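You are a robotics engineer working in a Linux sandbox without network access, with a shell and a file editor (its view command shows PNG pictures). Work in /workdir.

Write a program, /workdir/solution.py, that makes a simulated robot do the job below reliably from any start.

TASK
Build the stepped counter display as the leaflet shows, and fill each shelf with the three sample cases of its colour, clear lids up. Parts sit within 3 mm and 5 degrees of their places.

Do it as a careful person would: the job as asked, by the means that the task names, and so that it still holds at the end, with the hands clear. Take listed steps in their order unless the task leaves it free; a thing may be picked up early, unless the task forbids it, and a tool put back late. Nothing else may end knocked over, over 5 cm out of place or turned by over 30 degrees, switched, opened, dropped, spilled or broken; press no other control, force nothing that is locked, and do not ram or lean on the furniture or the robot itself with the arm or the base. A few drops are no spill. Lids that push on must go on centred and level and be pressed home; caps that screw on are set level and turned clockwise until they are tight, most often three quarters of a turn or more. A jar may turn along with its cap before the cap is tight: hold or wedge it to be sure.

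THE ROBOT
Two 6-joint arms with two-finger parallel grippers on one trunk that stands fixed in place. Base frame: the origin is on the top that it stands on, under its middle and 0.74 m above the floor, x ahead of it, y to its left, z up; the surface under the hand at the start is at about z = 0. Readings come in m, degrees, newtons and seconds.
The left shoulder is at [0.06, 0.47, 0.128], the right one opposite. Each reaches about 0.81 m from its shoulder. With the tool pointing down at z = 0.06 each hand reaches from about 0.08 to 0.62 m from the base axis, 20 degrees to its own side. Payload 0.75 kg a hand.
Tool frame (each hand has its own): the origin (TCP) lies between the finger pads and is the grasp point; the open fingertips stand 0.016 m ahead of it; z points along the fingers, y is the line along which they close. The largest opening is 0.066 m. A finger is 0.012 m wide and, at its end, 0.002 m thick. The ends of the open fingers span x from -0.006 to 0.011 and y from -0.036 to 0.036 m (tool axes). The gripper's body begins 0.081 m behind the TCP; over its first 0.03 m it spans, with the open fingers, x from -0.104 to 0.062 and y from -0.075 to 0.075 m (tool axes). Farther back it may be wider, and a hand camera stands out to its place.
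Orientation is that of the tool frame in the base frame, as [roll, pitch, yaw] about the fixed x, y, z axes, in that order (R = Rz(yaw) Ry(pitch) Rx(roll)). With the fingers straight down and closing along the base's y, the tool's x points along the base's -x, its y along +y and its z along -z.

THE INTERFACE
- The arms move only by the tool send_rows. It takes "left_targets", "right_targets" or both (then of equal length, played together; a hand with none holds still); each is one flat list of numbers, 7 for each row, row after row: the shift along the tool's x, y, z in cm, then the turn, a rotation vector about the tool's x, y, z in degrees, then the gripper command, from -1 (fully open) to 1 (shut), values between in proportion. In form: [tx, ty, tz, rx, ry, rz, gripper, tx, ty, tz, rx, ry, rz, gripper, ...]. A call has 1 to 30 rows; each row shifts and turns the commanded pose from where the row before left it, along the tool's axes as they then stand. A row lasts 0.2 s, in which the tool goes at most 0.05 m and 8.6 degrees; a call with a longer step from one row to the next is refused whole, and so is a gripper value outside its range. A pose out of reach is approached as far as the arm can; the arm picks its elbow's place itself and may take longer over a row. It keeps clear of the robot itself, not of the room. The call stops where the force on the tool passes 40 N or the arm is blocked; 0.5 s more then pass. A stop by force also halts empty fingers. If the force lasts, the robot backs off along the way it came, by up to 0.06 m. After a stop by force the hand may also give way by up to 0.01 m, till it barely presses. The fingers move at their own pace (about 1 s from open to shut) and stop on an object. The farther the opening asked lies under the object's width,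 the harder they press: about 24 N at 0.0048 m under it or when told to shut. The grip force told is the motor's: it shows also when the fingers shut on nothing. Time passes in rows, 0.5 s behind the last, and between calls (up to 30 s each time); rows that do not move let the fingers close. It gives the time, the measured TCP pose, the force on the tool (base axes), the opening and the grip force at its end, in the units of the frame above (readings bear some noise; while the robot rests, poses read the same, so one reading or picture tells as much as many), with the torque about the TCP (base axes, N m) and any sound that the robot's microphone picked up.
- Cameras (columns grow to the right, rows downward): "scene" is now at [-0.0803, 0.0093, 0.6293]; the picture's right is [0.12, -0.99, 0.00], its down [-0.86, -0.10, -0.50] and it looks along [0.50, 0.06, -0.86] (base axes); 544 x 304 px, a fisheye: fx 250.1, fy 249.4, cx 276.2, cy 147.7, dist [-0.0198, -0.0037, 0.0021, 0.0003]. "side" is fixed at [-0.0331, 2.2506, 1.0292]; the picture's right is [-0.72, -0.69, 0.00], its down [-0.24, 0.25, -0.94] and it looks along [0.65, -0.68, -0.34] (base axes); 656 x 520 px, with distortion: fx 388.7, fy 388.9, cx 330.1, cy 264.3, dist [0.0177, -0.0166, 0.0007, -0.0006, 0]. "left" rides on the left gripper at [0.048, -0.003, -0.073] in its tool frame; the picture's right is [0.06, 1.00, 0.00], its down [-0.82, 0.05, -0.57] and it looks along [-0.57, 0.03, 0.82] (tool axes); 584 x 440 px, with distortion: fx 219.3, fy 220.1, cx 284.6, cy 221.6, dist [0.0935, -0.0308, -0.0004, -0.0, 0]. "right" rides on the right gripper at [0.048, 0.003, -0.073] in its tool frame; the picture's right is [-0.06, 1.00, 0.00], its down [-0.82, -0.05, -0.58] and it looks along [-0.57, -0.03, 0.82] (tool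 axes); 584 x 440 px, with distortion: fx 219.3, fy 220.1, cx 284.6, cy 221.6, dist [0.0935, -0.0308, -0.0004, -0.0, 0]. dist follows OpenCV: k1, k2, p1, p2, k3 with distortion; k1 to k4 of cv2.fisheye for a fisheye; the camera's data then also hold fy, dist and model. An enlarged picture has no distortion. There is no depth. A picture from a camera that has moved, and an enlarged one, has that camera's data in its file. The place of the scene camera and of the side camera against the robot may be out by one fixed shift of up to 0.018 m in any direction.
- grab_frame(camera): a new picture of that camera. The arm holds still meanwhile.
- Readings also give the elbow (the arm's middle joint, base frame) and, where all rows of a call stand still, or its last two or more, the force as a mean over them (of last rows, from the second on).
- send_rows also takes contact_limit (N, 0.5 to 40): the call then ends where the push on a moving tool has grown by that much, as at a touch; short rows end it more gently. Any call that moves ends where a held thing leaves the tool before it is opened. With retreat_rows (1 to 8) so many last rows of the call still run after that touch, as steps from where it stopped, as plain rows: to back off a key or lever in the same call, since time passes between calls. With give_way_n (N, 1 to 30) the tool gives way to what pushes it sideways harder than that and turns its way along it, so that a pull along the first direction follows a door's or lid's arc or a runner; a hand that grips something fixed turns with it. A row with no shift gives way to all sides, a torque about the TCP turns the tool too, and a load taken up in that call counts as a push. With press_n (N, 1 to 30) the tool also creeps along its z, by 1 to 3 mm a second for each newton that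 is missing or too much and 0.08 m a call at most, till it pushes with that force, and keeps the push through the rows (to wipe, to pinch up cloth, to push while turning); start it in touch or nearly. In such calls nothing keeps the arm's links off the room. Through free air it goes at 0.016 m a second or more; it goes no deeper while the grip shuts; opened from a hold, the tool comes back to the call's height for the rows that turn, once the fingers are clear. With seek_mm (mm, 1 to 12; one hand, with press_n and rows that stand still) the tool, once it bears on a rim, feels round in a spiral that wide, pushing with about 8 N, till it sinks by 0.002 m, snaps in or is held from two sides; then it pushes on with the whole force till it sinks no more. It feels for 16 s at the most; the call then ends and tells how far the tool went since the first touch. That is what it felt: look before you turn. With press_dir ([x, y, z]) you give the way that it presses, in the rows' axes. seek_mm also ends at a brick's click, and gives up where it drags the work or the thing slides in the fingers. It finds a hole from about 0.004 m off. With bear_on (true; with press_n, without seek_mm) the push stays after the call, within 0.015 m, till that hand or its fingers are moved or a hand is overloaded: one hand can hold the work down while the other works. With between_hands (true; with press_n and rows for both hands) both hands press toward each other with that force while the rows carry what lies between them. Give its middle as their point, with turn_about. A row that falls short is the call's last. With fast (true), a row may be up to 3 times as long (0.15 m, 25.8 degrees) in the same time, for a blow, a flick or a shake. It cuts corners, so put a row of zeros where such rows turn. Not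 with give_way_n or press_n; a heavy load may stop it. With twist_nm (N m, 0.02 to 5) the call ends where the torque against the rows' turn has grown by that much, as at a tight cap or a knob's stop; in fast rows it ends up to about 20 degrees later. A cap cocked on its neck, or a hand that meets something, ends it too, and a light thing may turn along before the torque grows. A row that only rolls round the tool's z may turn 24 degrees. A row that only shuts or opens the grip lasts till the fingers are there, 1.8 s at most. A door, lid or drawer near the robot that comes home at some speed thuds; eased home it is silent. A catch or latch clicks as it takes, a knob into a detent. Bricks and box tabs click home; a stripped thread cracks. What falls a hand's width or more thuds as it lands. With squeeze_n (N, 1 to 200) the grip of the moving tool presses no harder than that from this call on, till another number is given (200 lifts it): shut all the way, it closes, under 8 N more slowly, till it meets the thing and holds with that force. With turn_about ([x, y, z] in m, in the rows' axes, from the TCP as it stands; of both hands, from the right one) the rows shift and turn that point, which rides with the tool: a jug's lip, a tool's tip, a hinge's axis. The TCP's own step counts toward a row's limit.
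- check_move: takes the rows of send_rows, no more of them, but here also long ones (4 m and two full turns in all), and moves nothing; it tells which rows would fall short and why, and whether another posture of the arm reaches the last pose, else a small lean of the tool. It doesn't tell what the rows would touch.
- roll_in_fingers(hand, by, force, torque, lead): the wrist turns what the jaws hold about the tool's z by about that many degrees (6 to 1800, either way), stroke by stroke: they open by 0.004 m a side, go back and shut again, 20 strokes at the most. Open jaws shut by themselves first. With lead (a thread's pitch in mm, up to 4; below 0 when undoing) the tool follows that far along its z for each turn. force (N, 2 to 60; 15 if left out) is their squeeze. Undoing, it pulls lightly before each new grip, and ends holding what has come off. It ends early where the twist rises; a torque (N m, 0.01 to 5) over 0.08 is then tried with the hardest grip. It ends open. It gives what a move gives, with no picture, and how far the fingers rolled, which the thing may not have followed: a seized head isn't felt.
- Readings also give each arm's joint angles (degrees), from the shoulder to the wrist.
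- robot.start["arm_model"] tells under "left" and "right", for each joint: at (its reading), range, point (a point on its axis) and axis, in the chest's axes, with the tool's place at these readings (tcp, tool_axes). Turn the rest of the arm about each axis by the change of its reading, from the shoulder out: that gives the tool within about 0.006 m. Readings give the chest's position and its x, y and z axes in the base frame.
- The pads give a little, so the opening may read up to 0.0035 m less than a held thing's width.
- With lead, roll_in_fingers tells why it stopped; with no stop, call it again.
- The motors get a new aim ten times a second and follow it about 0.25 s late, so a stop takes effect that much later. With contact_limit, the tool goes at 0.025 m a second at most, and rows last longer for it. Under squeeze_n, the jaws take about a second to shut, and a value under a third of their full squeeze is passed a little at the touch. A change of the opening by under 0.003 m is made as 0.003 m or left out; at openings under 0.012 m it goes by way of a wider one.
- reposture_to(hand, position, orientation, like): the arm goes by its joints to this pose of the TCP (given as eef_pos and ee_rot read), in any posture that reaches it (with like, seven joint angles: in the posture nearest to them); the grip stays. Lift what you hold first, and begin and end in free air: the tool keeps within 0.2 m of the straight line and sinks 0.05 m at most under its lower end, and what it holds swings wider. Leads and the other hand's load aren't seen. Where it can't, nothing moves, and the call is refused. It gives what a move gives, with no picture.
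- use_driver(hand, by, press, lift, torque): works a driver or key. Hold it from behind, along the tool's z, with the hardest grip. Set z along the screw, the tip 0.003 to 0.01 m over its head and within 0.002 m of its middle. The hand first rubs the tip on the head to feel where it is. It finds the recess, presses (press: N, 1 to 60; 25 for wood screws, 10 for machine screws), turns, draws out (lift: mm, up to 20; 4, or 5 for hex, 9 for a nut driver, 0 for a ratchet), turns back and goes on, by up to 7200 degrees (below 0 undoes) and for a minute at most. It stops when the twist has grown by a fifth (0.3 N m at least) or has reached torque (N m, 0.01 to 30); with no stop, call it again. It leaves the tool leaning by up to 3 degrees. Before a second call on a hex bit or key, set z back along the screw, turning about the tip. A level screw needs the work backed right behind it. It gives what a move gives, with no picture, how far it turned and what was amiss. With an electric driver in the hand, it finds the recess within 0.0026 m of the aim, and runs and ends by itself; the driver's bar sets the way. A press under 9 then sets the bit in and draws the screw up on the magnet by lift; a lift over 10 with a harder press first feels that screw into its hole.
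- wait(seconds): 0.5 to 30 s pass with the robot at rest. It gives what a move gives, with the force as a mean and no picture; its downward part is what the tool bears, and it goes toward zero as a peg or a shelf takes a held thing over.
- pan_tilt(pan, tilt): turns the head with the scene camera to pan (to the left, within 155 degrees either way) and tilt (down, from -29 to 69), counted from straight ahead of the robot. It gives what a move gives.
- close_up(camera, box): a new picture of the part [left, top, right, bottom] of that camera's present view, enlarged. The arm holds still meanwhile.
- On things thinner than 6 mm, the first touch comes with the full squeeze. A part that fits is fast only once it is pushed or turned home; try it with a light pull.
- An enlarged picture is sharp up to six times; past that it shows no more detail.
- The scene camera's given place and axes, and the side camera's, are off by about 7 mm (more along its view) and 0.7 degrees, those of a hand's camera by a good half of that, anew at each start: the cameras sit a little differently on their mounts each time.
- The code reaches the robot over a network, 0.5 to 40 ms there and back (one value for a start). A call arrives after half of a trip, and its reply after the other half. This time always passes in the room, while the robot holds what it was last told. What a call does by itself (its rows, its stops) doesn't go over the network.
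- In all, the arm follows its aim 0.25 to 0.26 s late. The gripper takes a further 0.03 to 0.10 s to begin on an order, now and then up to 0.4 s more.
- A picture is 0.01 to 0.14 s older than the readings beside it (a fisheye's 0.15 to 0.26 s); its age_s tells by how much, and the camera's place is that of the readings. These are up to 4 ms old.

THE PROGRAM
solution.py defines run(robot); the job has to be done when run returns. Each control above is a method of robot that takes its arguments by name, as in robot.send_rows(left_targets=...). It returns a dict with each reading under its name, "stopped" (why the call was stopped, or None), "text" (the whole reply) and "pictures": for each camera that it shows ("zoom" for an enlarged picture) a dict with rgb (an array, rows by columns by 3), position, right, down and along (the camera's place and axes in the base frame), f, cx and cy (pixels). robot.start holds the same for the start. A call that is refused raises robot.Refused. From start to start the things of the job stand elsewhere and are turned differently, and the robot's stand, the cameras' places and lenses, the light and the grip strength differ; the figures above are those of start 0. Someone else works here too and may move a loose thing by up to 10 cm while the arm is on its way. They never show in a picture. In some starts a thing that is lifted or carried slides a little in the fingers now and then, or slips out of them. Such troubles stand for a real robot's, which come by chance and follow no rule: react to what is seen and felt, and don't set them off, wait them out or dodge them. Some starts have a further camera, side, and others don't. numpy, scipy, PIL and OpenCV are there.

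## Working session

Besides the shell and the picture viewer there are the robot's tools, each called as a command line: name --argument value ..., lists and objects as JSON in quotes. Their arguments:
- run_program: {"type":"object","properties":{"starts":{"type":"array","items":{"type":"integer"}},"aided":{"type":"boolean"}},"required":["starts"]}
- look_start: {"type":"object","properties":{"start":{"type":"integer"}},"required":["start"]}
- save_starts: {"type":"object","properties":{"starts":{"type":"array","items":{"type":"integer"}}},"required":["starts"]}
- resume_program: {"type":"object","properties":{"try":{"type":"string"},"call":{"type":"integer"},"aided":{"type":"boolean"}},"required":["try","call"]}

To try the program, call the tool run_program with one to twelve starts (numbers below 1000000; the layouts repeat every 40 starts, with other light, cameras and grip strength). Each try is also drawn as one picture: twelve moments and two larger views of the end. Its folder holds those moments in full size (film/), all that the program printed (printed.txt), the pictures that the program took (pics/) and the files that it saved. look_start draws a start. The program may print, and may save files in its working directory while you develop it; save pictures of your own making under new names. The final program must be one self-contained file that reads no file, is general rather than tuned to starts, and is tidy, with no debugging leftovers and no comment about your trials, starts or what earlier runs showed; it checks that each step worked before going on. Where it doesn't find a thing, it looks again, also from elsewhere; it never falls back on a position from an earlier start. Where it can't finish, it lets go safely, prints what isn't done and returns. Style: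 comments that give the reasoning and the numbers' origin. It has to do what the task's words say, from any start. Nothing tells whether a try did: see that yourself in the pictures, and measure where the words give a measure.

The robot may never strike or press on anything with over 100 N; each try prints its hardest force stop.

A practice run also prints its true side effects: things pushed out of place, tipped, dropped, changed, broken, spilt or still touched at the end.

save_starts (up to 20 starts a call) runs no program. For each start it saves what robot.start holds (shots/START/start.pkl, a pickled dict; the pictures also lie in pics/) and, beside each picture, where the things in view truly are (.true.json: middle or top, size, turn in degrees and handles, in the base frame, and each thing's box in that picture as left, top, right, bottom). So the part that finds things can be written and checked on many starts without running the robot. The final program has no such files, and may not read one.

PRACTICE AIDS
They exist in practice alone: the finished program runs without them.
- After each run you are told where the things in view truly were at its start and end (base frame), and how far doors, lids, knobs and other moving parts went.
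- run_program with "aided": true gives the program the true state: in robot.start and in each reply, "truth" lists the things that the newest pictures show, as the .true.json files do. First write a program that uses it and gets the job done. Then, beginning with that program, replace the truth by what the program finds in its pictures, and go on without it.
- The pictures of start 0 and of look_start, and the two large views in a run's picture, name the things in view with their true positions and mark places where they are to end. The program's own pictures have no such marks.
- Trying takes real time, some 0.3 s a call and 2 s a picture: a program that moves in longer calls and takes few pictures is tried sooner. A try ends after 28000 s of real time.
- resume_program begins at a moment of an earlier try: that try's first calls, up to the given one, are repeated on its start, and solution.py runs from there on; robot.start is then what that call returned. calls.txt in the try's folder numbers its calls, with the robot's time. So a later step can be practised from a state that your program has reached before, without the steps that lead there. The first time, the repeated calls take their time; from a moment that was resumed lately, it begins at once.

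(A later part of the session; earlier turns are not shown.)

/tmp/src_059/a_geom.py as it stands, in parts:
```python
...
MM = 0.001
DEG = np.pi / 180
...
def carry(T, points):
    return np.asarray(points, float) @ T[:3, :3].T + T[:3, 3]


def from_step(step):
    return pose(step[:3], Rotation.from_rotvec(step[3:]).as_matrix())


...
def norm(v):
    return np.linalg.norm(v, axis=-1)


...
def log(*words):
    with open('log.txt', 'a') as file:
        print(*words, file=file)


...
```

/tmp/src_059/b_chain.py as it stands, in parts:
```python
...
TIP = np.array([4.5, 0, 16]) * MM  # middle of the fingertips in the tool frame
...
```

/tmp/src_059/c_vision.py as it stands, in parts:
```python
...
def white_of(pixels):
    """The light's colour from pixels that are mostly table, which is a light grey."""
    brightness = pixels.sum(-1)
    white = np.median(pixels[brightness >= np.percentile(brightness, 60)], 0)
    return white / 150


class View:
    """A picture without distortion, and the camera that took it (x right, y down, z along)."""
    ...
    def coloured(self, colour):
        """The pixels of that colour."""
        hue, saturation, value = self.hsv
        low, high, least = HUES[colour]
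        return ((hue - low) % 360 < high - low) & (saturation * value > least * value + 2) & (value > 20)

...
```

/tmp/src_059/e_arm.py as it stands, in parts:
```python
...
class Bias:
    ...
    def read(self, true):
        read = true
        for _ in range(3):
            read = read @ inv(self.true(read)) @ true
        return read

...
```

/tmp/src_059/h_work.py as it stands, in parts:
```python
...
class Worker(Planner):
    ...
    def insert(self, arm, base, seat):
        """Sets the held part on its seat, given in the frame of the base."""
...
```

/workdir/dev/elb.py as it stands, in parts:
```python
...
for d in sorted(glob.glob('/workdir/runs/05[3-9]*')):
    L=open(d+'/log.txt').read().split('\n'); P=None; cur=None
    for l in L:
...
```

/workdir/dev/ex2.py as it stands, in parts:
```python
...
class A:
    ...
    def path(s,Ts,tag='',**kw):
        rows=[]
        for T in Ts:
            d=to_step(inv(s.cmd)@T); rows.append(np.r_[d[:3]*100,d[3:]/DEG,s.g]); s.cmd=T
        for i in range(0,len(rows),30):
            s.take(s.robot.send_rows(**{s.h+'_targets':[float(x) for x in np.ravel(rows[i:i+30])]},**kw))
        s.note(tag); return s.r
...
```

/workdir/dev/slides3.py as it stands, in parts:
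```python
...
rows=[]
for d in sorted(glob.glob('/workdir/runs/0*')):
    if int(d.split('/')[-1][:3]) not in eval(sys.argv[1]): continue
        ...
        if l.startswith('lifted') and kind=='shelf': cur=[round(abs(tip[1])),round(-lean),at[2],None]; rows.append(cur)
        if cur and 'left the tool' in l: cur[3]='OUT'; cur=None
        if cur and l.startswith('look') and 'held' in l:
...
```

```bash
cd /workdir/src; cat c_vision.py
```

```text
from a_geom import *


# ------------------------------------------------------------------ fitting edge models to pictures

# Range of hue (degrees) and least saturation after white balance. Wood (27 to 39) and yellow (41 to 50) lie close,
# so shapes have to tell them apart; shadows are warm, so these two need more saturation.
HUES = {'wood': (18, 44, 0.26), 'yellow': (38, 62, 0.26), 'pink': (-48, 4, 0.16), 'teal': (148, 196, 0.16),
        'blue': (198, 238, 0.2)}
# Weights on red, green and blue that sum to zero: grey gives 0, the named colour a large value.
TINT = {'wood': np.array([1, 0, -1]), 'pink': np.array([1, -1, 0]),
        'teal': np.array([-1, 0.7, 0.3]), 'yellow': np.array([0.5, 0.5, -1]), 'blue': np.array([-1, 0, 1])}


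def rounded(half_x, half_y, radius=0.0):
    """The corners of a rectangle, counter-clockwise; a rounded corner is drawn as three chords."""
    return np.array([[sx * (half_x - radius) + radius * np.cos(a), sy * (half_y - radius) + radius * np.sin(a)]
                     for k, (sx, sy) in enumerate([(1, 1), (-1, 1), (-1, -1), (1, -1)])
                     for a in ((np.array([0, 30, 60, 90]) + 90 * k) * DEG if radius else [0])])


class Solid:
    """A convex piece: its planes, its corners, and dots along its edges for testing clearance."""

    def __init__(self, corners, clear):
        hull = ConvexHull(corners)
        self.corners, self.clear = corners, clear
        self.planes = np.unique(hull.equations.round(7), axis=0)
        self.middle = corners.mean(0)
        self.radius = norm(corners - self.middle).max()
        on = np.abs(corners @ self.planes[:, :3].T + self.planes[:, 3]) < 1e-6
        self.dots = np.concatenate([np.linspace(corners[i], corners[j], int(norm(corners[i] - corners[j]) / (6 * MM)) + 2)
                                    for i, j in combinations(range(len(corners)), 2) if (on[i] & on[j]).sum() > 1])

    def distance(self, points):
        """From each point to the surface, below 0 inside; near corners it errs on the short side."""
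        return (points @ self.planes[:, :3].T + self.planes[:, 3]).max(1)


class Shape:
    """The edges that a camera can find on a thing, and the convex solids that it is made of. Given in mm.

    An edge may name the side on which the thing's colour shows stronger (a lit top face against a side
    face or the background). That tells apart edges which run close together.
    """

    def __init__(self, turns=1):
        self.edges, self.rich_side = np.zeros((0, 2, 3)), np.zeros((0, 3))
        self.solids = []
        self.alike = [flat(0, 0, 0, 360 * k / turns) for k in range(turns)]  # the turns that change nothing

    def line(self, a, b, rich=(0, 0, 0)):
        self.edges = np.r_[self.edges, np.array([[a, b]], float) * MM]
        self.rich_side = np.r_[self.rich_side, [unit(rich)]]

    def ring(self, half_x, half_y, z, rich=None, radius=0.0, at=(0, 0)):
        """A level rectangle. rich: 'in', 'out' or 'up'."""
        points = np.insert(rounded(half_x, half_y, radius) + at, 2, z, axis=1)
        for a, b in zip(points, np.roll(points, -1, 0)):
            inward = np.cross(UP, b - a)
            self.line(a, b, {'in': inward, 'out': -inward, 'up': UP, None: 0 * UP}[rich])

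    def posts(self, half_x, half_y, low, high):
        for x, y in rounded(half_x, half_y):
            self.line((x, y, low), (x, y, high))

    def box(self, xs, ys, zs):
        self.hull(list(product(xs, ys, zs)))

    def hull(self, corners, clear=False):
        self.solids.append(Solid(np.array(corners, float) * MM, clear))

    @cached_property
    def corners(self):
        return np.concatenate([solid.corners for solid in self.solids])

    @cached_property
    def middle(self):
        return (self.corners.min(0) + self.corners.max(0)) / 2

    @cached_property
    def radius(self):
        return norm(self.corners - self.middle).max()

    @cached_property
    def painted(self):
        """Dots where the thing has its colour: throughout the solids that are not clear."""
        low, high = self.corners.min(0), self.corners.max(0)
        dots = np.stack(np.meshgrid(*np.linspace(low, high, 23)[1::2].T), -1).reshape(-1, 3)
        return dots[np.min([solid.distance(dots) for solid in self.solids if not solid.clear], 0) < 0]


class Body:
    """A thing, a hand or a camera: its pose on its parent (None: in the base frame), and its shape."""

    def __init__(self, name, shape=None, local=None, parent=None, colour=None):
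        self.name, self.shape, self.parent, self.colour = name, shape, parent, colour
        self.local = np.eye(4) if local is None else local
        self.seat = None  # a part's true place on its parent, once it is fitted

    @property
    def T(self):
        return self.local if self.parent is None else self.parent.T @ self.local

    @property
    def askew(self):
        """Whether it is a part that lies anyhow on another thing: not on a seat, or not yet known to be."""
        return bool(self.colour and self.parent and self.parent.shape) and self.seat is None

    def put(self, T, parent=None):
        self.parent = parent
        self.local = T if parent is None else inv(parent.T) @ T

    def rides_on(self, other):
        return self is other or (self.parent is not None and self.parent.rides_on(other))


def camera_pose(picture):
    axes = Rotation.from_matrix(np.c_[picture['right'], picture['down'], picture['along']])
    return pose(picture['position'], axes.as_matrix())


def box_around(points, lens, aspect, least):
    """The box in a camera's plain picture that takes in the points (given in the camera's frame)."""
    across = norm(points[:, :2]) + 1e-9
    angle = np.arctan2(across, points[:, 2]).clip(0, 1.1)
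    radius = angle if lens.get('model') == 'fisheye' else np.tan(angle)
    radius = radius * (1 + lens['dist'][0] * radius.clip(0, 1) ** 2)
    size = np.array(lens['rgb'].shape[1::-1])
    pixels = (points[:, :2] * (radius / across * lens['f'])[:, None] + (lens['cx'], lens['cy'])).clip(0, size)
    low, high = pixels.min(0), pixels.max(0)
    half = np.minimum(max(*((high - low) / (1, aspect)), least) * np.array([1, aspect]), size) / 2
    middle = ((low + high) / 2).clip(half, size - half)
    return np.r_[middle - half, middle + half].round().astype(int).tolist()


def white_of(pixels):
    """The light's colour from pixels that are mostly table, which is a light grey."""
    brightness = pixels.sum(-1)
    white = np.median(pixels[brightness >= np.percentile(brightness, 60)], 0)
    return white / 150


class View:
    """A picture without distortion, and the camera that took it (x right, y down, z along)."""

    def __init__(self, picture, camera, white=(1, 1, 1)):
        self.camera = camera
        self.rgb = (picture['rgb'] / np.asarray(white)).astype(np.float32)
        self.f, self.centre = picture['f'], np.array([picture['cx'], picture['cy']])
        self.size = np.array(self.rgb.shape[1::-1])
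        # In the logarithm a shadow changes no edge's contrast; the 20 keeps the grain of dark places down.
        self.log = np.log(self.rgb + 20)
        self.blurred = {}

    def project(self, points):
        local = carry(inv(self.camera.T), points)
        return local[..., :2] / np.maximum(local[..., 2:], 1e-4) * self.f + self.centre

    def rays(self, pixels):
        xy = (np.asarray(pixels, float) - self.centre) / self.f
        return np.concatenate([xy, np.ones_like(xy[..., :1])], -1) @ self.camera.T[:3, :3].T

    def sample(self, image, pixels):
        pixels = pixels.astype(np.float32)
        return cv2.remap(image, pixels[..., 0], pixels[..., 1], cv2.INTER_LINEAR, borderMode=cv2.BORDER_REPLICATE)

    def on_level(self, pixel, z):
        """The point at height z that a pixel shows."""
        eye, ray = self.camera.T[:3, 3], self.rays(pixel)
        return eye + ray * (z - eye[2]) / np.minimum(ray[..., 2:], -1e-3)

    def shows(self, points):
        pixels = self.project(points)
        return ((pixels > 0) & (pixels < self.size)).all()

    @cached_property
    def hsv(self):
        return cv2.split(cv2.cvtColor(cv2.GaussianBlur(self.rgb, (0, 0), 1.0), cv2.COLOR_RGB2HSV))

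    def coloured(self, colour):
        """The pixels of that colour."""
        hue, saturation, value = self.hsv
        low, high, least = HUES[colour]
        return ((hue - low) % 360 < high - low) & (saturation * value > least * value + 2) & (value > 20)

    def covered(self, bodies, grow=0):
        """The pixels that the bodies cover."""
        mask = np.zeros(self.rgb.shape[:2], np.uint8)
        for body in bodies:
            for solid in body.shape.solids:
                corners = carry(body.T, solid.corners)
                if carry(inv(self.camera.T), corners)[:, 2].min() > 0.005:
                    cv2.fillConvexPoly(mask, cv2.convexHull(self.project(corners).round().astype(np.int32)), 1)
        return cv2.dilate(mask, np.ones((2 * grow + 1, 2 * grow + 1))) > 0

    @cached_property
    def edge_maps(self):
        """For 12 directions, at half size: how clearly (0 to 1) an edge of that direction passes near each pixel."""
        soft = cv2.GaussianBlur(self.log, (0, 0), 1.3)
        gx, gy = cv2.Sobel(soft, -1, 1, 0) / 8, cv2.Sobel(soft, -1, 0, 1) / 8
        a, b = (cv2.GaussianBlur(m.sum(2), (0, 0), 1.2) for m in (gx * gx - gy * gy, 2 * gx * gy))
        size, angle = np.hypot(a, b) ** 0.5, np.arctan2(b, a)
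        size /= size + 0.02 + cv2.GaussianBlur(size, (0, 0), 6)
        return [cv2.GaussianBlur(np.float32(size * np.exp(8 * (np.cos(angle - k * np.pi / 6) - 1))), (0, 0), 1.5)[::2, ::2]
                for k in range(12)]

    def blurred_maps(self, blur):
        """The edge maps blurred by so many of their pixels, inside a rim of zeros."""
        if blur not in self.blurred:
            self.blurred[blur] = np.array([np.pad(cv2.GaussianBlur(m, (0, 0), blur + 0.1) * (1 + blur / 2), 1)
                                           for m in self.edge_maps])
        return self.blurred[blur]


def hidden(points, camera, bodies):
    """Which of the points one of the bodies hides from the camera; the hand that carries it hides none."""
    blocked, eye = np.zeros(len(points), bool), camera.T[:3, 3]
    reach = norm(points - eye)
    rays = (points - eye) / reach[:, None]
    for body in (body for body in bodies if not camera.rides_on(body)):
        T = body.T
        solids = [solid for solid in body.shape.solids if not solid.clear]
        middles = carry(T, [solid.middle for solid in solids]) - eye
        along = (rays @ middles.T).clip(0, reach[:, None])
        aside = (middles ** 2).sum(1) - 2 * along * (rays @ middles.T) + along ** 2
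        for solid, near in zip(solids, (aside < np.array([solid.radius for solid in solids]) ** 2).T):
            near &= ~blocked
            if near.any():
                normals = solid.planes[:, :3] @ T[:3, :3].T
                # The solids count as 0.15 mm smaller, so that none hides its own edges.
                outside = (points[near] - T[:3, 3]) @ normals.T + solid.planes[:, 3] + 0.15 * MM
                rate = (eye - points[near]) @ normals.T
                cross = -outside / np.where(np.abs(rate) < 1e-9, 1e-9, rate)
                enter = np.where(rate <= -1e-9, cross, 0).max(1).clip(0)
                blocked[near] = enter < np.where(rate > -1e-9, cross, 1).min(1)
    return blocked


def clearance(movers, obstacles, enough):
    """The least distance between two sets of bodies, below 0 where they overlap; at most enough."""
    def placed(bodies):
        solids = [(body.T, solid) for body in bodies for solid in body.shape.solids]
        return solids, np.reshape([carry(T, s.middle) for T, s in solids], (-1, 3)), np.array([s.radius for _, s in solids])

    (ours, here, size), (theirs, there, bulk) = placed(movers), placed(obstacles)
    apart = norm(here[:, None] - there) - size[:, None] - bulk
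    for i, j in np.argwhere(apart < enough):
        (A, a), (B, b) = ours[i], theirs[j]
        across = inv(B) @ A
        if (carry(across, a.corners) @ b.planes[:, :3].T + b.planes[:, 3]).min(0).max() < enough:
            enough = min(enough, b.distance(carry(across, a.dots)).min(), a.distance(carry(inv(across), b.dots)).min())
    return enough


class Pieces:
    """The short pieces of one body's edges that a view should show."""
    LENGTH = 16  # pixels

    def __init__(self, view, body, blockers, border=4):
        self.view, self.body = view, body
        eye = view.camera.T
        ends = carry(body.T, body.shape.edges)
        along = np.linspace(0, 1, 9)[:, None]
        probes = ends[:, None, 0] * (1 - along) + ends[:, None, 1] * along
        depth = carry(inv(eye), probes)[..., 2].clip(0.04).min(1)
        count = np.ceil(norm(ends[:, 1] - ends[:, 0]) * view.f / depth / self.LENGTH).astype(int).clip(1, 60)
        self.edge = np.repeat(np.arange(len(count)), count)
        self.share = 1 / count[self.edge]
        self.part = (np.arange(len(self.edge)) - (np.cumsum(count) - count)[self.edge] + 0.5) * self.share
        self.place(body.shape.edges)
        points, reach = carry(body.T, self.points), self.half @ body.T[:3, :3].T
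        pixels = view.project(points)
        keep = (carry(inv(eye), points)[:, 2] > 0.02) & (pixels > border).all(1) & (pixels < view.size - border).all(1)
        keep &= norm(view.project(points + reach) - pixels) > 1.5
        ends = np.concatenate([(points + side * reach)[keep] for side in (-0.7, 0.7)])
        keep[keep] = ~hidden(ends, view.camera, blockers).reshape(2, -1).any(0)
        self.edge, self.part, self.share = self.edge[keep], self.part[keep], self.share[keep]
        self.place(body.shape.edges)

    def place(self, edges):
        a, b = edges[self.edge, 0], edges[self.edge, 1]
        self.points, self.half = a + (b - a) * self.part[:, None], (b - a) * self.share[:, None] / 2

    def pixels(self):
        return self.view.project(carry(self.body.T, self.points))

    def aim(self):
        self.origin = self.pixels()
        self.reach = self.view.project(carry(self.body.T, self.points + self.half)) - self.origin
        self.normal = unit(self.reach)[:, ::-1] * [1, -1]
        self.kind = np.round(np.arctan2(*self.normal.T[::-1]) / DEG / 15).astype(int) % 12  # which edge map it is on
        self.length = np.minimum(2 * norm(self.reach) / self.LENGTH, 1)

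    def scan(self, width):
        """Finds the steps of colour across each piece, to a fraction of a pixel."""
        self.aim()
        across = np.arange(-width - 4, width + 5)
        line = self.origin[:, None] + self.normal[:, None] * across[:, None]
        profile = np.mean([self.view.sample(self.view.log, line + t * self.reach[:, None])
                           for t in np.linspace(-0.8, 0.8, 9)], 0)
        step = norm(gaussian_filter1d(profile, 1.0, axis=1, order=1))
        before, here, after = step[:, 2:-4], step[:, 3:-3], step[:, 4:-2]
        self.offsets = across[3:-3] + 0.5 * (before - after) / np.minimum(before - 2 * here + after, -1e-9)
        # A crisp edge stands out from its flanks; the soft edge of a shadow does not.
        crisp = here - 0.5 * np.minimum(step[:, :-6], step[:, 6:])
        peak = (here >= before) & (here > after)
        self.clarity = np.where(peak, crisp ** 2 / (crisp ** 2 + 0.014 ** 2), 0)
        self.offsets = np.where(peak, self.offsets, 1e3)
        if self.body.colour:
            rich = self.body.shape.rich_side[self.edge] * MM
            side = ((self.view.project(carry(self.body.T, self.points + rich)) - self.origin) * self.normal).sum(1)
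            rise = gaussian_filter1d(np.exp(profile) @ TINT[self.body.colour], 1.0, axis=1, order=1)[:, 3:-3]
            self.clarity[rise * side[:, None] < -1e-3] *= 0.15

    def match(self, tolerance):
        """For each piece the way to the likeliest step, and how much that counts."""
        miss = self.offsets - ((self.pixels() - self.origin) * self.normal).sum(1)[:, None]
        merit = self.clarity * np.exp(-0.5 * (miss / tolerance) ** 2)
        best = (np.arange(len(miss)), merit.argmax(1))
        return np.where(merit[best] > 1e-4, miss[best], 0), merit[best] * self.length

    def motions(self, free):
        """The pieces in the camera's frame, and how they move there with each free pose: pieces x 3 x (6 a pose)."""
        eye = self.view.camera.T
        points = carry(self.body.T, self.points)
        motions = np.zeros((len(points), 3, 6 * len(free)))
        for k, node in enumerate(free):
            sign = self.body.rides_on(node) - self.view.camera.rides_on(node)
            if sign:
                shift = sign * eye[:3, :3].T @ node.T[:3, :3]
                motions[..., 6 * k:6 * k + 3] = shift
                motions[..., 6 * k + 3:6 * k + 6] = np.cross(carry(inv(node.T), points)[:, None], shift)
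        return carry(inv(eye), points), motions

    def slopes(self, free):
        """How the pieces move in the picture with each free pose."""
        points, motions = self.motions(free)
        x, y, z = points.T
        return np.stack([np.c_[1 / z, 0 * z, -x / z ** 2], np.c_[0 * z, 1 / z, -y / z ** 2]], 1) * self.view.f @ motions

    def scorer(self, free, thinning):
        """A function that tells, for many steps of the free poses at once, about how many pieces would lie on an edge."""
        self.aim()
        view = self.view
        points, motions, kinds, lengths = (column[::thinning] for column in (*self.motions(free), self.kind, self.length))

        def score(steps, blur):
            maps = view.blurred_maps(blur)
            x, y, z = np.moveaxis(np.float32(points[..., None]) + np.float32(motions) @ np.float32(steps.T), 1, 0)
            scale = np.float32(view.f / 2) / np.maximum(z, 0.01)
            u, v = ((a * scale + np.float32(centre / 2 + 1.5)).astype(np.int32).clip(0, size - 1)
                    for a, centre, size in zip((x, y), view.centre, maps.shape[:0:-1]))
            return 3 * thinning * lengths @ maps[kinds[:, None], v, u]  # the maps are about a third on an edge
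        return score


class Fit:
    """Moves the free bodies till the edges of the given ones lie on the edges in the views.

    sights: (view, bodies) pairs. free: {body: spread of its pose as it is believed now}; a spread is six standard
    deviations or a root of their covariance.
    """
    NOISE = 1.0  # pixels; more than the grain gives, as the errors along an edge are not independent

    def __init__(self, sights, free, blockers):
        self.sights, self.free, self.blockers = sights, list(free), blockers
        self.believed = self.state()
        self.weight = np.linalg.inv(block_diag(*(s @ s.T if s.ndim > 1 else np.diag(s ** 2) for s in free.values())))
        self.pieces = []

    def state(self):
        return [node.local for node in self.free]

    def restore(self, state):
        for node, local in zip(self.free, state):
            node.local = local

    def drift(self):
        return np.concatenate([to_step(inv(a) @ b) for a, b in zip(self.believed, self.state())])

    def cut(self, sights, border=4):
        pieces = [Pieces(view, body, self.blockers, border) for view, bodies in sights for body in bodies
                  if len(body.shape.edges)]
        return [p for p in pieces if len(p.points)]

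    def solve(self, rows, misses, weights):
        normal = self.weight.copy()
        pull = -self.weight @ self.drift()
        for row, miss, weight in zip(rows, misses, weights):
            normal += (row.T * weight) @ row
            pull += (row.T * weight) @ miss
        steps = np.linalg.solve(normal, pull).reshape(-1, 6)
        self.restore([local @ from_step(step) for local, step in zip(self.state(), steps)])

    def refine(self, stages=((8, 3.5), (5, 1.8), (3, 1.0)), sights=None):
        for width, tolerance in stages:
            self.pieces = self.cut(sights or self.sights)
            for p in self.pieces:
                p.scan(width)
            rows = [np.einsum('ni,nij->nj', p.normal, p.slopes(self.free)) for p in self.pieces]
            for _ in range(5):
                found = [p.match(tolerance) for p in self.pieces]
                self.solve(rows, [m for m, _ in found], [w / (self.NOISE * tolerance) ** 2 for _, w in found])
        return self

    def tally(self, *bodies):
        """How much edge (in pieces) was found where it should be, and how much should be there, of these bodies or all."""
        pieces = [p for p in self.pieces if not bodies or p.body in bodies]
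        return sum(p.match(1.0)[1].sum() for p in pieces), sum(p.length.sum() for p in pieces)

    def quality(self, *bodies):
        found, expected = self.tally(*bodies)
        return found / (expected + 3)

    def merit(self, factor=1):
        """Edge that shows counts for the present poses; edge that does not, and the way from the belief, against."""
        found, expected = self.tally()
        return factor * (found - 0.2 * expected) - 0.5 * self.drift() @ self.weight @ self.drift()

    def search(self, view, bodies, radius, starts=None, paint=None, judge=lambda: 1, keep=5):
        """For a first guess that is up to radius pixels off: from each start, slides the edges over the
        picture; then refines the best few matches and keeps the one that shows the most edge.

        paint: how well each pixel suits the last of the bodies. judge: a factor on a refined match's merit.
        """
        r = int(radius) // 2
        maps = [np.pad(m, 2 * r + 2) for m in view.edge_maps]
        if paint is not None:
            paint = np.pad(paint[::2, ::2].astype(np.float32), 2 * r + 2)

        def window(image, pixel):
            u, v = (np.round(pixel.clip(-2 * r, view.size + 2 * r) / 2).astype(int) + r + 2).tolist()
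            return image[v:v + 2 * r + 1, u:u + 2 * r + 1]

        guesses = []
        for start in starts or [self.state()]:
            self.restore(start)
            pieces = self.cut([(view, bodies)], border=-r)
            if not pieces:
                continue
            for p in pieces:
                p.aim()
            pixels, kinds, lengths = (np.concatenate([getattr(p, a) for p in pieces]) for a in ('origin', 'kind', 'length'))
            score = sum((window(maps[kind], pixel) - 0.04) * length for pixel, kind, length in zip(pixels, kinds, lengths))
            if paint is not None:
                dots = view.project(carry(bodies[-1].T, bodies[-1].shape.painted))
                score *= 0.1 + np.mean([window(paint, dot) for dot in dots[::len(dots) // 30 + 1]], 0)
            peaks = np.argwhere(score == cv2.dilate(score, np.ones((5, 5))))
            for v, u in peaks[np.argsort(-score[tuple(peaks.T)])[:keep]]:
                guesses.append((score[v, u], start, pieces, pixels + 2 * np.array([u - r, v - r])))
        results, tried = [(-np.inf, self.believed, self.believed)], []
        for _, start, pieces, target in sorted(guesses, key=lambda guess: -guess[0])[:5 * keep]:
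            self.believed = start
            self.restore(start)
            for _ in range(3):
                rows = np.concatenate([p.slopes(self.free) for p in pieces]).reshape(2 * len(target), -1)
                miss = target - np.concatenate([p.pixels() for p in pieces])
                self.solve([rows], [miss.ravel()], [np.full(miss.size, 2.0 / len(target))])
            outline = np.concatenate([view.project(carry(body.T, body.shape.corners)) for body in bodies])
            if any(np.median(norm(outline - other)) < 4 for other in tried):
                continue
            tried.append(outline)
            self.refine(((12, 5.0), (8, 3.0), (4, 1.3)), [(view, bodies)])
            results.append((self.merit(judge()), start, self.state()))
            if len(tried) == keep:
                break
        _, self.believed, best = max(results, key=lambda result: result[0])
        self.restore(best)
        return self

    def hunt(self, keep=8):
        """For a first guess as rough as its spread: scores many random poses on the edge maps, lets the
        best climb by ever smaller random steps, refines the few highest and keeps the one with the most edge."""
        pieces = self.cut(self.sights, border=-10)
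        self.results = []  # DBG
        if not pieces:
            return self
        thinning = sum(len(p.points) for p in pieces) // 400 + 1
        scorers = [p.scorer(self.free, thinning) for p in pieces]
        slopes = np.concatenate([p.slopes(self.free) for p in pieces])
        stiffness = np.einsum('nij,nik->jk', slopes, slopes) / len(slopes)
        random, count = np.random.default_rng(0), len(self.weight)
        steps = np.zeros((1, count))
        # Pixels that a step moves the edges by, blur of the maps, tries from each pose, poses kept.
        for stride, blur, tries, kept in ((999, 3, 16000, 150), (5, 2, 40, 100), (3, 1, 40, 60), (2, 0, 40, 40), (1, 0, 40, 40)):
            scatter = np.linalg.inv(self.weight + stiffness / stride ** 2)
            moves = np.r_[random.multivariate_normal(np.zeros(count), scatter, tries - 1), np.zeros((1, count))]
            tried = (steps[:, None] + moves).reshape(-1, count)
            scores = sum(score(tried, blur) for score in scorers) - 0.3 * (tried @ self.weight * tried).sum(1)
            best = scores.reshape(-1, tries).argmax(1) + tries * np.arange(len(steps)) if len(steps) > 1 else np.arange(tries)
            steps = tried[best[np.argsort(-scores[best])[:kept]]]
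        start, chosen, results = self.state(), [], []
        for step in [np.zeros(count), *steps]:
            if len(chosen) < keep and all((step - other) @ stiffness @ (step - other) > 6 for other in chosen):
                chosen.append(step)
                self.restore([local @ from_step(s) for local, s in zip(start, step.reshape(-1, 6))])
                results.append((self.refine(((6, 2.5), (4, 1.3))).merit(), self.state()))
        self.results = [round(float(results[0][0])), round(float(max(r[0] for r in results)))]  # DBG
        self.restore(max(results, key=lambda result: result[0])[1])
        return self
```

```bash
cd /workdir/dev; cat > slides4.py <<'E'
import glob,sys,numpy as np
sys.path.insert(0,'/workdir/src')
from b_chain import *
rows=[]
for d in sorted(glob.glob('/workdir/runs/0*')):
    if int(d.split('/')[-1][:3]) not in range(44,59): continue
    try: L=open(d+'/log.txt').read().split('\n')
    except: continue
    cur=None
    for l in L:
        if l.startswith('FILL') and l.endswith(']'):
            kind=l.split()[1]; H=from_step(np.array(eval(l[l.rindex('['):]))*np.r_[[MM]*3,[DEG]*3])
        if l.startswith('at '): at=np.array(eval(l[l.rindex('['):]))
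        if l.startswith('lifted'):
            A=H@from_step(at*np.r_[[MM]*3,[DEG]*3]); low=carry(A,TIP+np.array([[-5,0,0],[5,0,0]])*MM)[:,2].min()/MM
            cur=(kind,round(np.degrees(np.arccos(-H[2,2]))),round(low,1),np.round(carry(A,TIP)[:2]/MM).astype(int).tolist())
        if cur and 'left the tool' in l: rows.append((*cur,d[-11:],'OUT '+l.split('row')[1][:3])); cur=None
        if cur and l.startswith('look') and 'held' in l:
            v=np.array(eval(l[l.rindex('['):])); w=H[:3,:3]@v[:3]
            if norm(v[:3])>2.3 or abs(v[4])>3.5: rows.append((*cur,d[-11:],f'tool x {v[0]} z {v[2]} turn {v[4]} | down {-w[2]:.1f} aside {norm(w[:2]):.1f}'))
            cur=None
for r in sorted(rows,key=lambda r:r[:3]):
    if r[0] in sys.argv[1:]: print(*r)
E
python3 slides4.py shelf case | sed 's/np.float64//g'
```

```text
case 0 10.0 [0, 1] 055_start45 tool x 0.2 z 4.5 turn 0.1 | down 4.5 aside 0.3
case 0 10.7 [0, 1] 055_start53 tool x 0.1 z 3.9 turn 0.1 | down 3.9 aside 0.2
case 0 10.9 [0, 0] 055_start50 tool x -0.0 z 2.9 turn 0.7 | down 2.9 aside 0.0
case 0 12.2 [0, 0] 045_start13 tool x -0.0 z 3.8 turn 0.2 | down 3.8 aside 0.1
case 5 10.6 [0, 0] 055_start51 OUT  11
case 5 10.8 [-1, 0] 058_start84 tool x -1.3 z -1.8 turn 5.6 | down -1.9 aside 1.1
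case 10 7.1 [0, 1] 056_start55 tool x 0.5 z 4.1 turn 0.7 | down 4.1 aside 0.2
case 10 7.3 [0, 0] 056_start44 tool x 0.3 z 4.1 turn 1.8 | down 4.1 aside 0.5
case 10 8.4 [1, 0] 056_start58 tool x 0.7 z 4.1 turn 0.9 | down 4.2 aside 0.1
case 10 8.5 [0, 1] 048_start13 tool x 0.6 z 4.3 turn 0.2 | down 4.3 aside 0.2
case 10 8.9 [0, 0] /048_start6 tool x 0.4 z 4.1 turn 0.9 | down 4.1 aside 0.3
case 10 9.4 [0, -1] 055_start44 tool x 13.3 z 39.1 turn -26.3 | down 40.8 aside 6.4
case 10 10.0 [0, 0] /048_start6 tool x 0.5 z 2.8 turn 0.1 | down 2.8 aside 0.0
case 10 10.3 [0, 0] /048_start6 tool x 0.2 z 3.0 turn 0.3 | down 3.0 aside 0.3
case 10 10.3 [0, 0] /049_start6 tool x 0.5 z 4.6 turn 1.1 | down 4.6 aside 0.3
case 15 7.2 [0, 0] 058_start82 tool x 1.2 z 4.7 turn 0.7 | down 4.9 aside 0.1
case 15 9.5 [0, 0] 045_start13 tool x 1.4 z 4.8 turn 0.4 | down 5.0 aside 0.2
case 15 9.9 [-1, 0] 055_start51 tool x 0.8 z 3.2 turn 0.2 | down 3.3 aside 0.1
case 15 10.2 [1, 0] 045_start16 tool x 0.6 z 4.6 turn 1.7 | down 4.6 aside 0.6
case 20 8.5 [0, 0] 056_start80 tool x 0.6 z 2.4 turn 1.0 | down 2.5 aside 0.3
case 20 9.0 [0, 0] /048_start6 tool x 0.8 z 4.8 turn 1.2 | down 4.8 aside 0.9
case 20 9.1 [-1, 0] 048_start13 tool x 1.3 z 5.1 turn 1.7 | down 5.2 aside 0.5
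case 25 5.5 [0, 2] 058_start83 tool x 1.3 z 4.6 turn 1.2 | down 4.7 aside 0.8
case 25 6.6 [-1, 1] 056_start55 tool x 0.6 z 2.7 turn 1.8 | down 2.7 aside 0.6
case 25 8.2 [0, 0] 058_start80 tool x 0.8 z 2.4 turn 0.2 | down 2.5 aside 0.3
case 25 8.3 [0, 0] /056_start6 tool x 1.3 z 5.2 turn 3.2 | down 5.3 aside 1.0
case 25 9.2 [0, 0] 058_start80 OUT  14
case 25 9.6 [0, -1] 055_start45 tool x 0.5 z 5.9 turn 5.2 | down 5.6 aside 2.1
case 25 9.7 [-1, 0] /045_start6 tool x 5.5 z 5.9 turn -17.3 | down 7.7 aside 2.5
case 25 9.7 [0, 0] /048_start6 tool x 6.1 z -22.3 turn -0.3 | down -17.6 aside 15.0
case 30 6.3 [0, 0] 044_start11 tool x 0.5 z 4.4 turn 1.9 | down 4.1 aside 1.8
case 30 7.5 [-1, -1] 055_start51 tool x 2.8 z 1.2 turn -0.9 | down 2.4 aside 1.8
case 30 8.4 [0, 0] 048_start14 tool x 1.6 z 4.7 turn 6.0 | down 4.9 aside 1.0
case 35 5.4 [-1, -1] 045_start16 tool x 0.6 z 4.4 turn 3.6 | down 3.9 aside 2.0
case 35 5.9 [-1, 2] 056_start51 tool x 1.3 z 3.7 turn 2.0 | down 3.8 aside 1.1
case 35 7.6 [0, 1] /045_start6 tool x 2.4 z -4.0 turn 1.7 | down -1.9 aside 4.4
case 35 7.9 [-1, 0] 058_start80 tool x 0.8 z 3.2 turn 1.8 | down 3.1 aside 1.2
case 35 8.0 [-1, 0] /045_start6 tool x 2.5 z -6.1 turn 0.1 | down -3.6 aside 5.7
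case 35 8.2 [0, 0] 058_start82 tool x 0.6 z 5.1 turn 6.4 | down 4.5 aside 2.4
case 35 8.3 [-1, 0] 056_start51 tool x 0.7 z -2.7 turn -0.6 | down -1.8 aside 2.1
case 35 8.9 [0, 0] /045_start6 tool x 1.5 z -2.9 turn 1.3 | down -1.5 aside 3.0
case 35 9.0 [-1, 0] 048_start18 tool x 2.3 z 0.4 turn -0.1 | down 1.6 aside 1.7
case 35 9.6 [0, 0] /045_start4 tool x 1.1 z 3.3 turn 3.4 | down 3.3 aside 1.0
case 35 9.8 [0, 0] 055_start54 tool x 0.8 z 3.5 turn 3.0 | down 3.3 aside 1.4
case 40 7.8 [1, 0] /045_start6 tool x 9.0 z -4.8 turn 2.1 | down 2.1 aside 10.0
case 40 8.3 [0, 0] /045_start6 tool x 10.7 z -6.6 turn -12.3 | down 1.8 aside 12.4
case 40 8.4 [1, 0] /045_start6 tool x 7.7 z -2.4 turn 3.7 | down 3.1 aside 7.4
case 40 8.9 [0, 1] /045_start6 tool x 1.1 z -2.8 turn 0.5 | down -1.4 aside 2.6
case 45 7.0 [0, 1] /045_start6 tool x 2.1 z -4.3 turn 0.2 | down -1.6 aside 4.5
shelf 0 1.1 [-1, 0] /056_start6 tool x -0.6 z 6.4 turn 0.3 | down 6.4 aside 0.6
shelf 0 2.3 [-1, 15] 055_start54 tool x -1.1 z 2.6 turn 4.2 | down 2.6 aside 1.1
shelf 5 1.1 [0, 0] 058_start86 tool x -0.1 z 3.5 turn 0.5 | down 3.5 aside 0.4
shelf 5 1.6 [1, -29] 045_start16 tool x -0.9 z 1.1 turn 3.9 | down 1.0 aside 1.0
shelf 5 3.6 [0, -30] 045_start14 OUT  6 
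shelf 10 0.5 [-1, 30] 048_start18 tool x -1.1 z 1.3 turn 5.3 | down 1.1 aside 1.3
shelf 10 1.3 [1, -30] 048_start14 tool x -1.6 z 0.9 turn 4.1 | down 0.6 aside 1.7
shelf 10 2.4 [0, 30] 055_start53 tool x -0.8 z 1.0 turn 4.3 | down 0.8 aside 1.0
shelf 10 2.5 [1, -31] 056_start80 OUT  6 
shelf 10 2.7 [0, -30] 055_start45 tool x -0.9 z 1.0 turn 4.5 | down 0.8 aside 1.1
shelf 10 2.8 [0, 30] 045_start16 OUT  13
shelf 10 2.8 [1, -30] 056_start51 OUT  11
shelf 10 4.2 [0, -30] 056_start58 tool x -1.5 z 1.3 turn 5.1 | down 1.0 aside 1.7
shelf 10 6.8 [0, -29] 045_start13 tool x -0.8 z 0.2 turn -0.0 | down 0.1 aside 3.5
shelf 10 7.0 [1, 30] 045_start13 tool x 0.2 z 0.2 turn 0.1 | down 0.2 aside 3.3
shelf 15 -0.2 [0, -1] 058_start82 OUT  16
shelf 15 0.3 [-1, -31] 045_start14 tool x -1.0 z 1.3 turn 4.8 | down 1.0 aside 1.3
shelf 15 0.4 [1, 30] 045_start16 tool x -1.2 z -0.7 turn 5.9 | down -1.0 aside 1.0
shelf 15 6.6 [1, 30] 045_start13 tool x -0.4 z 0.1 turn -0.0 | down -0.0 aside 3.4
shelf 15 6.8 [1, -30] 045_start13 tool x -0.1 z 0.2 turn 0.1 | down 0.2 aside 3.4
shelf 15 6.9 [1, -31] 045_start13 tool x -2.2 z 1.2 turn 4.7 | down 0.6 aside 4.3
shelf 20 0.5 [1, 0] 058_start93 tool x 1.2 z 4.8 turn 0.8 | down 4.9 aside 0.5
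```

```bash
cd /workdir/dev; cat > hs.py <<'E'
import glob,cv2,numpy as np
ims=[]
for r in ['058_start51','058_start80','058_start81','058_start82','058_start84','058_start86','058_start93','060_start22','060_start23','060_start25','060_start27','060_start29']:
    fs=sorted(glob.glob(f'../runs/{r}/pics/*_zoom.png'),key=lambda s:int(s.split('/')[-1].split('_')[0]))
    im=cv2.imread(fs[-1])[...,::-1].astype(np.float32)
    import sys; sys.path.insert(0,'../src'); from c_vision import *
    px=im.reshape(-1,3); h,s,v=cv2.split(cv2.cvtColor(im,cv2.COLOR_RGB2HSV)); w=white_of(px[s.ravel()<np.percentile(s,40)])
    V=View({'rgb':im,'f':1,'cx':0,'cy':0},None,w); h,s,v=V.hsv; m=V.coloured('yellow')
    out=(im*0.5).astype(np.uint8); out[m]=(0,0,255); out[m&(s>0.7)]=(255,0,0); out[m&(s>0.7)&(h>42)]=(255,255,255)
    ims.append(cv2.resize(out[...,::-1],(300,300),interpolation=cv2.INTER_AREA))
cv2.imwrite('v/t.png',np.vstack([np.hstack(ims[i:i+4]) for i in range(0,12,4)]))
E
python3 hs.py; grep -n -A16 "^def shelf_shape" ../src/d_shapes.py; cat fal.py
```

```text
57:def shelf_shape():
58-    """y runs along the shelf."""
59-    s = Shape(turns=2)
60-    s.ring(24, 100, 0, 'up')
61-    s.ring(24, 100, SHELF_TOP, 'in')
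62-    s.posts(24, 100, 0, SHELF_TOP)
63-    s.box((-24, 24), (-100, 100), (0, POCKET_FLOOR))
64-    for y in POCKETS:
65-        s.ring(18.2, 18.2, SHELF_TOP, 'out', 0, (0, y))
66-        s.ring(18.2, 18.2, POCKET_FLOOR, None, 0, (0, y))
67-    for k in (-1, 1):
68-        s.ring(9.5, 3.55, SHELF_TOP, 'out', 0, (0, k * (CHEEK_Y + 0.1)))
69-        s.box((k * 18.2, k * 24), (-100, 100), (0, SHELF_TOP))
70-        s.box((-24, 24), (k * 18.2, k * 35.8), (0, SHELF_TOP))
71-        s.box((-24, 24), (k * 72.2, k * 100), (0, SHELF_TOP))
72-    return s
73-
# fal.py RUN [n...] : replays the fits of fallen parts
from harness import *
import f_scene,time; f_scene.log=print
fs=sorted(glob.glob(rdir(sys.argv[1])+'/fallen*.pkl'),key=lambda f:int(f.split('fallen')[1][:-4])); ims=[]
for f in fs:
    n=f.split('fallen')[1][:-4]
    if sys.argv[2:] and n not in sys.argv[2:]: continue
    s,part,rest,views=pickle.load(open(f,'rb')); t=time.time(); q=s.match_fallen(part,rest,views)
    print(n,part.name,round(q,2),show(inv(rest)@part.T),'on plinth',show(inv(s.plinth.T)@part.T),round(time.time()-t),'s'); ims.append(picture(s.last_fit,f'{n} {q:.2f}'))
sheet(ims,2,scale=0.6)
```

View /workdir/dev/v/t.png

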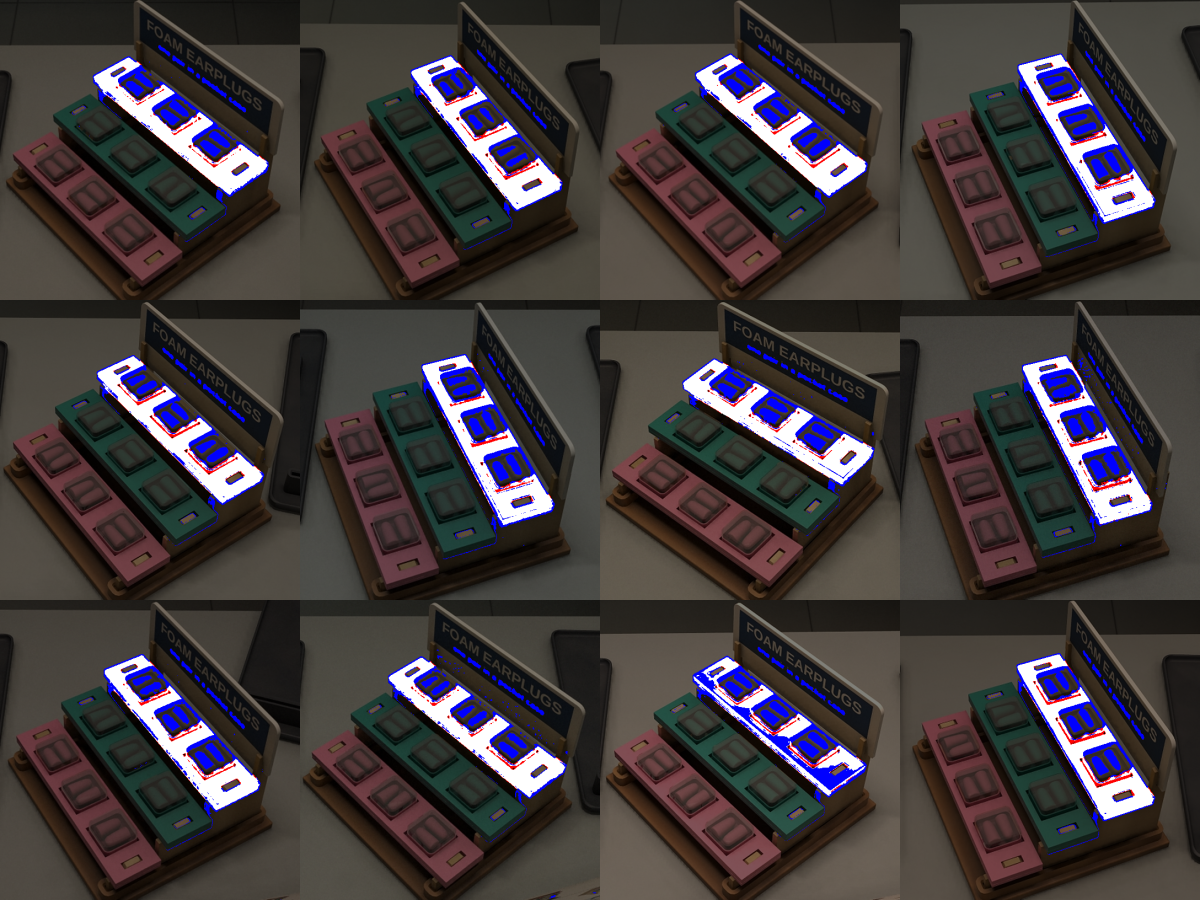

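```bash
cd /workdir/runs; for r in 055_start51 056_start51 056_start80 058_start80 058_start82; do echo $r; grep -A45 "left the tool" $r/log.txt | grep -E "^fallen|^find|^FILL|guesses" | cut -c1-170 | head -7; done
```

```text
055_start51
  guesses [(10, 0.26), (-2, 0.0), (43, 0.49), (43, 0.49), (43, 0.49), (32, 0.47), (0, 0.0), (19, 0.32), (29, 0.41), (44, 0.5), (35, 0.45)]
fallen case 0.5 [-55.8, -3.0, 1.6, -1.1, 0.4, -6.9] [524.6, 284.0, 3.3, -0.8, -0.8, 77.2]
FILL case pink [0.0, -54.0, 4.0] left 0.82 [599.7, 281.6, 4.0, -0.0, -0.0, -6.5] [-0.0, -1.7, 27.5, 122.0, 122.0, -10.7]
056_start51
  guesses [(119, 0.63), (120, 0.63), (194, 0.8), (194, 0.8), (195, 0.8), (195, 0.8), (195, 0.8), (195, 0.8), (195, 0.8), (195, 0.8), (195, 0.8)]
fallen shelf 0.8 [5.2, -35.0, 5.7, -2.4, -1.3, -3.3] [593.3, -346.3, 8.3, -2.5, -0.4, 7.4]
FILL shelf yellow [-44.0, 0.0, 77.0] right 0.92 [593.3, -346.3, 8.3, -2.5, -0.4, 7.4] [-0.0, -1.2, 20.1, -116.4, 116.4, 20.5]
056_start80
  guesses [(170, 0.84), (169, 0.84), (169, 0.84), (169, 0.84), (169, 0.84), (169, 0.84), (169, 0.84), (169, 0.84), (169, 0.84), (169, 0.84), (169, 0.84)]
fallen shelf 0.84 [-0.8, -15.7, 4.4, -1.6, 1.5, -1.0] [495.6, -293.0, 8.0, -2.4, 0.9, 10.9]
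FILL shelf teal [8.0, 0.0, 55.0] right 0.87 [495.6, -293.0, 8.0, -2.4, 0.9, 10.9] [0.0, 14.8, 20.1, 119.3, 119.3, -15.7]
058_start80
  guesses [(5, 0.23), (0, 0.0), (0, 0.0), (0, 0.0), (0, 0.0), (0, 0.0), (15, 0.29), (13, 0.29), (14, 0.29), (14, 0.29), (0, 0.0)]
fallen case 0.29 [8.7, -14.2, 1.5, 13.3, -15.9, -17.8] [515.2, 126.2, 43.3, 19.5, -12.3, 2.0]
  guesses [(11, 0.26), (0, 0.0), (0, 0.0), (51, 0.55), (51, 0.54), (0, 0.0), (22, 0.34), (0, 0.0), (25, 0.35), (51, 0.54), (0, 0.0)]
fallen case 0.55 [47.3, -23.9, -36.4, -1.0, -4.7, -15.6] [554.1, 133.0, 5.0, 3.5, -3.8, 4.8]
FILL case teal [0.0, 0.0, 4.0] left 0.83 [554.1, 133.0, 5.0, 3.5, -3.8, 4.8] [0.0, 2.7, 26.0, 113.4, 113.4, -25.1]
058_start82
  guesses [(83, 0.55), (97, 0.54), (121, 0.55), (232, 0.91), (232, 0.91), (232, 0.91), (121, 0.55), (121, 0.55), (232, 0.91), (232, 0.91), (232, 0.91)]
fallen shelf 0.91 [-29.7, -42.6, -2.8, 1.6, 4.7, -9.7] [546.6, -284.4, 11.1, 1.3, 6.0, 28.9]
FILL shelf pink [60.0, 0.0, 33.0] right 0.92 [546.6, -284.4, 11.1, 1.3, 6.0, 28.9] [0.0, -26.9, 17.3, -124.7, 124.7, 5.4]
```

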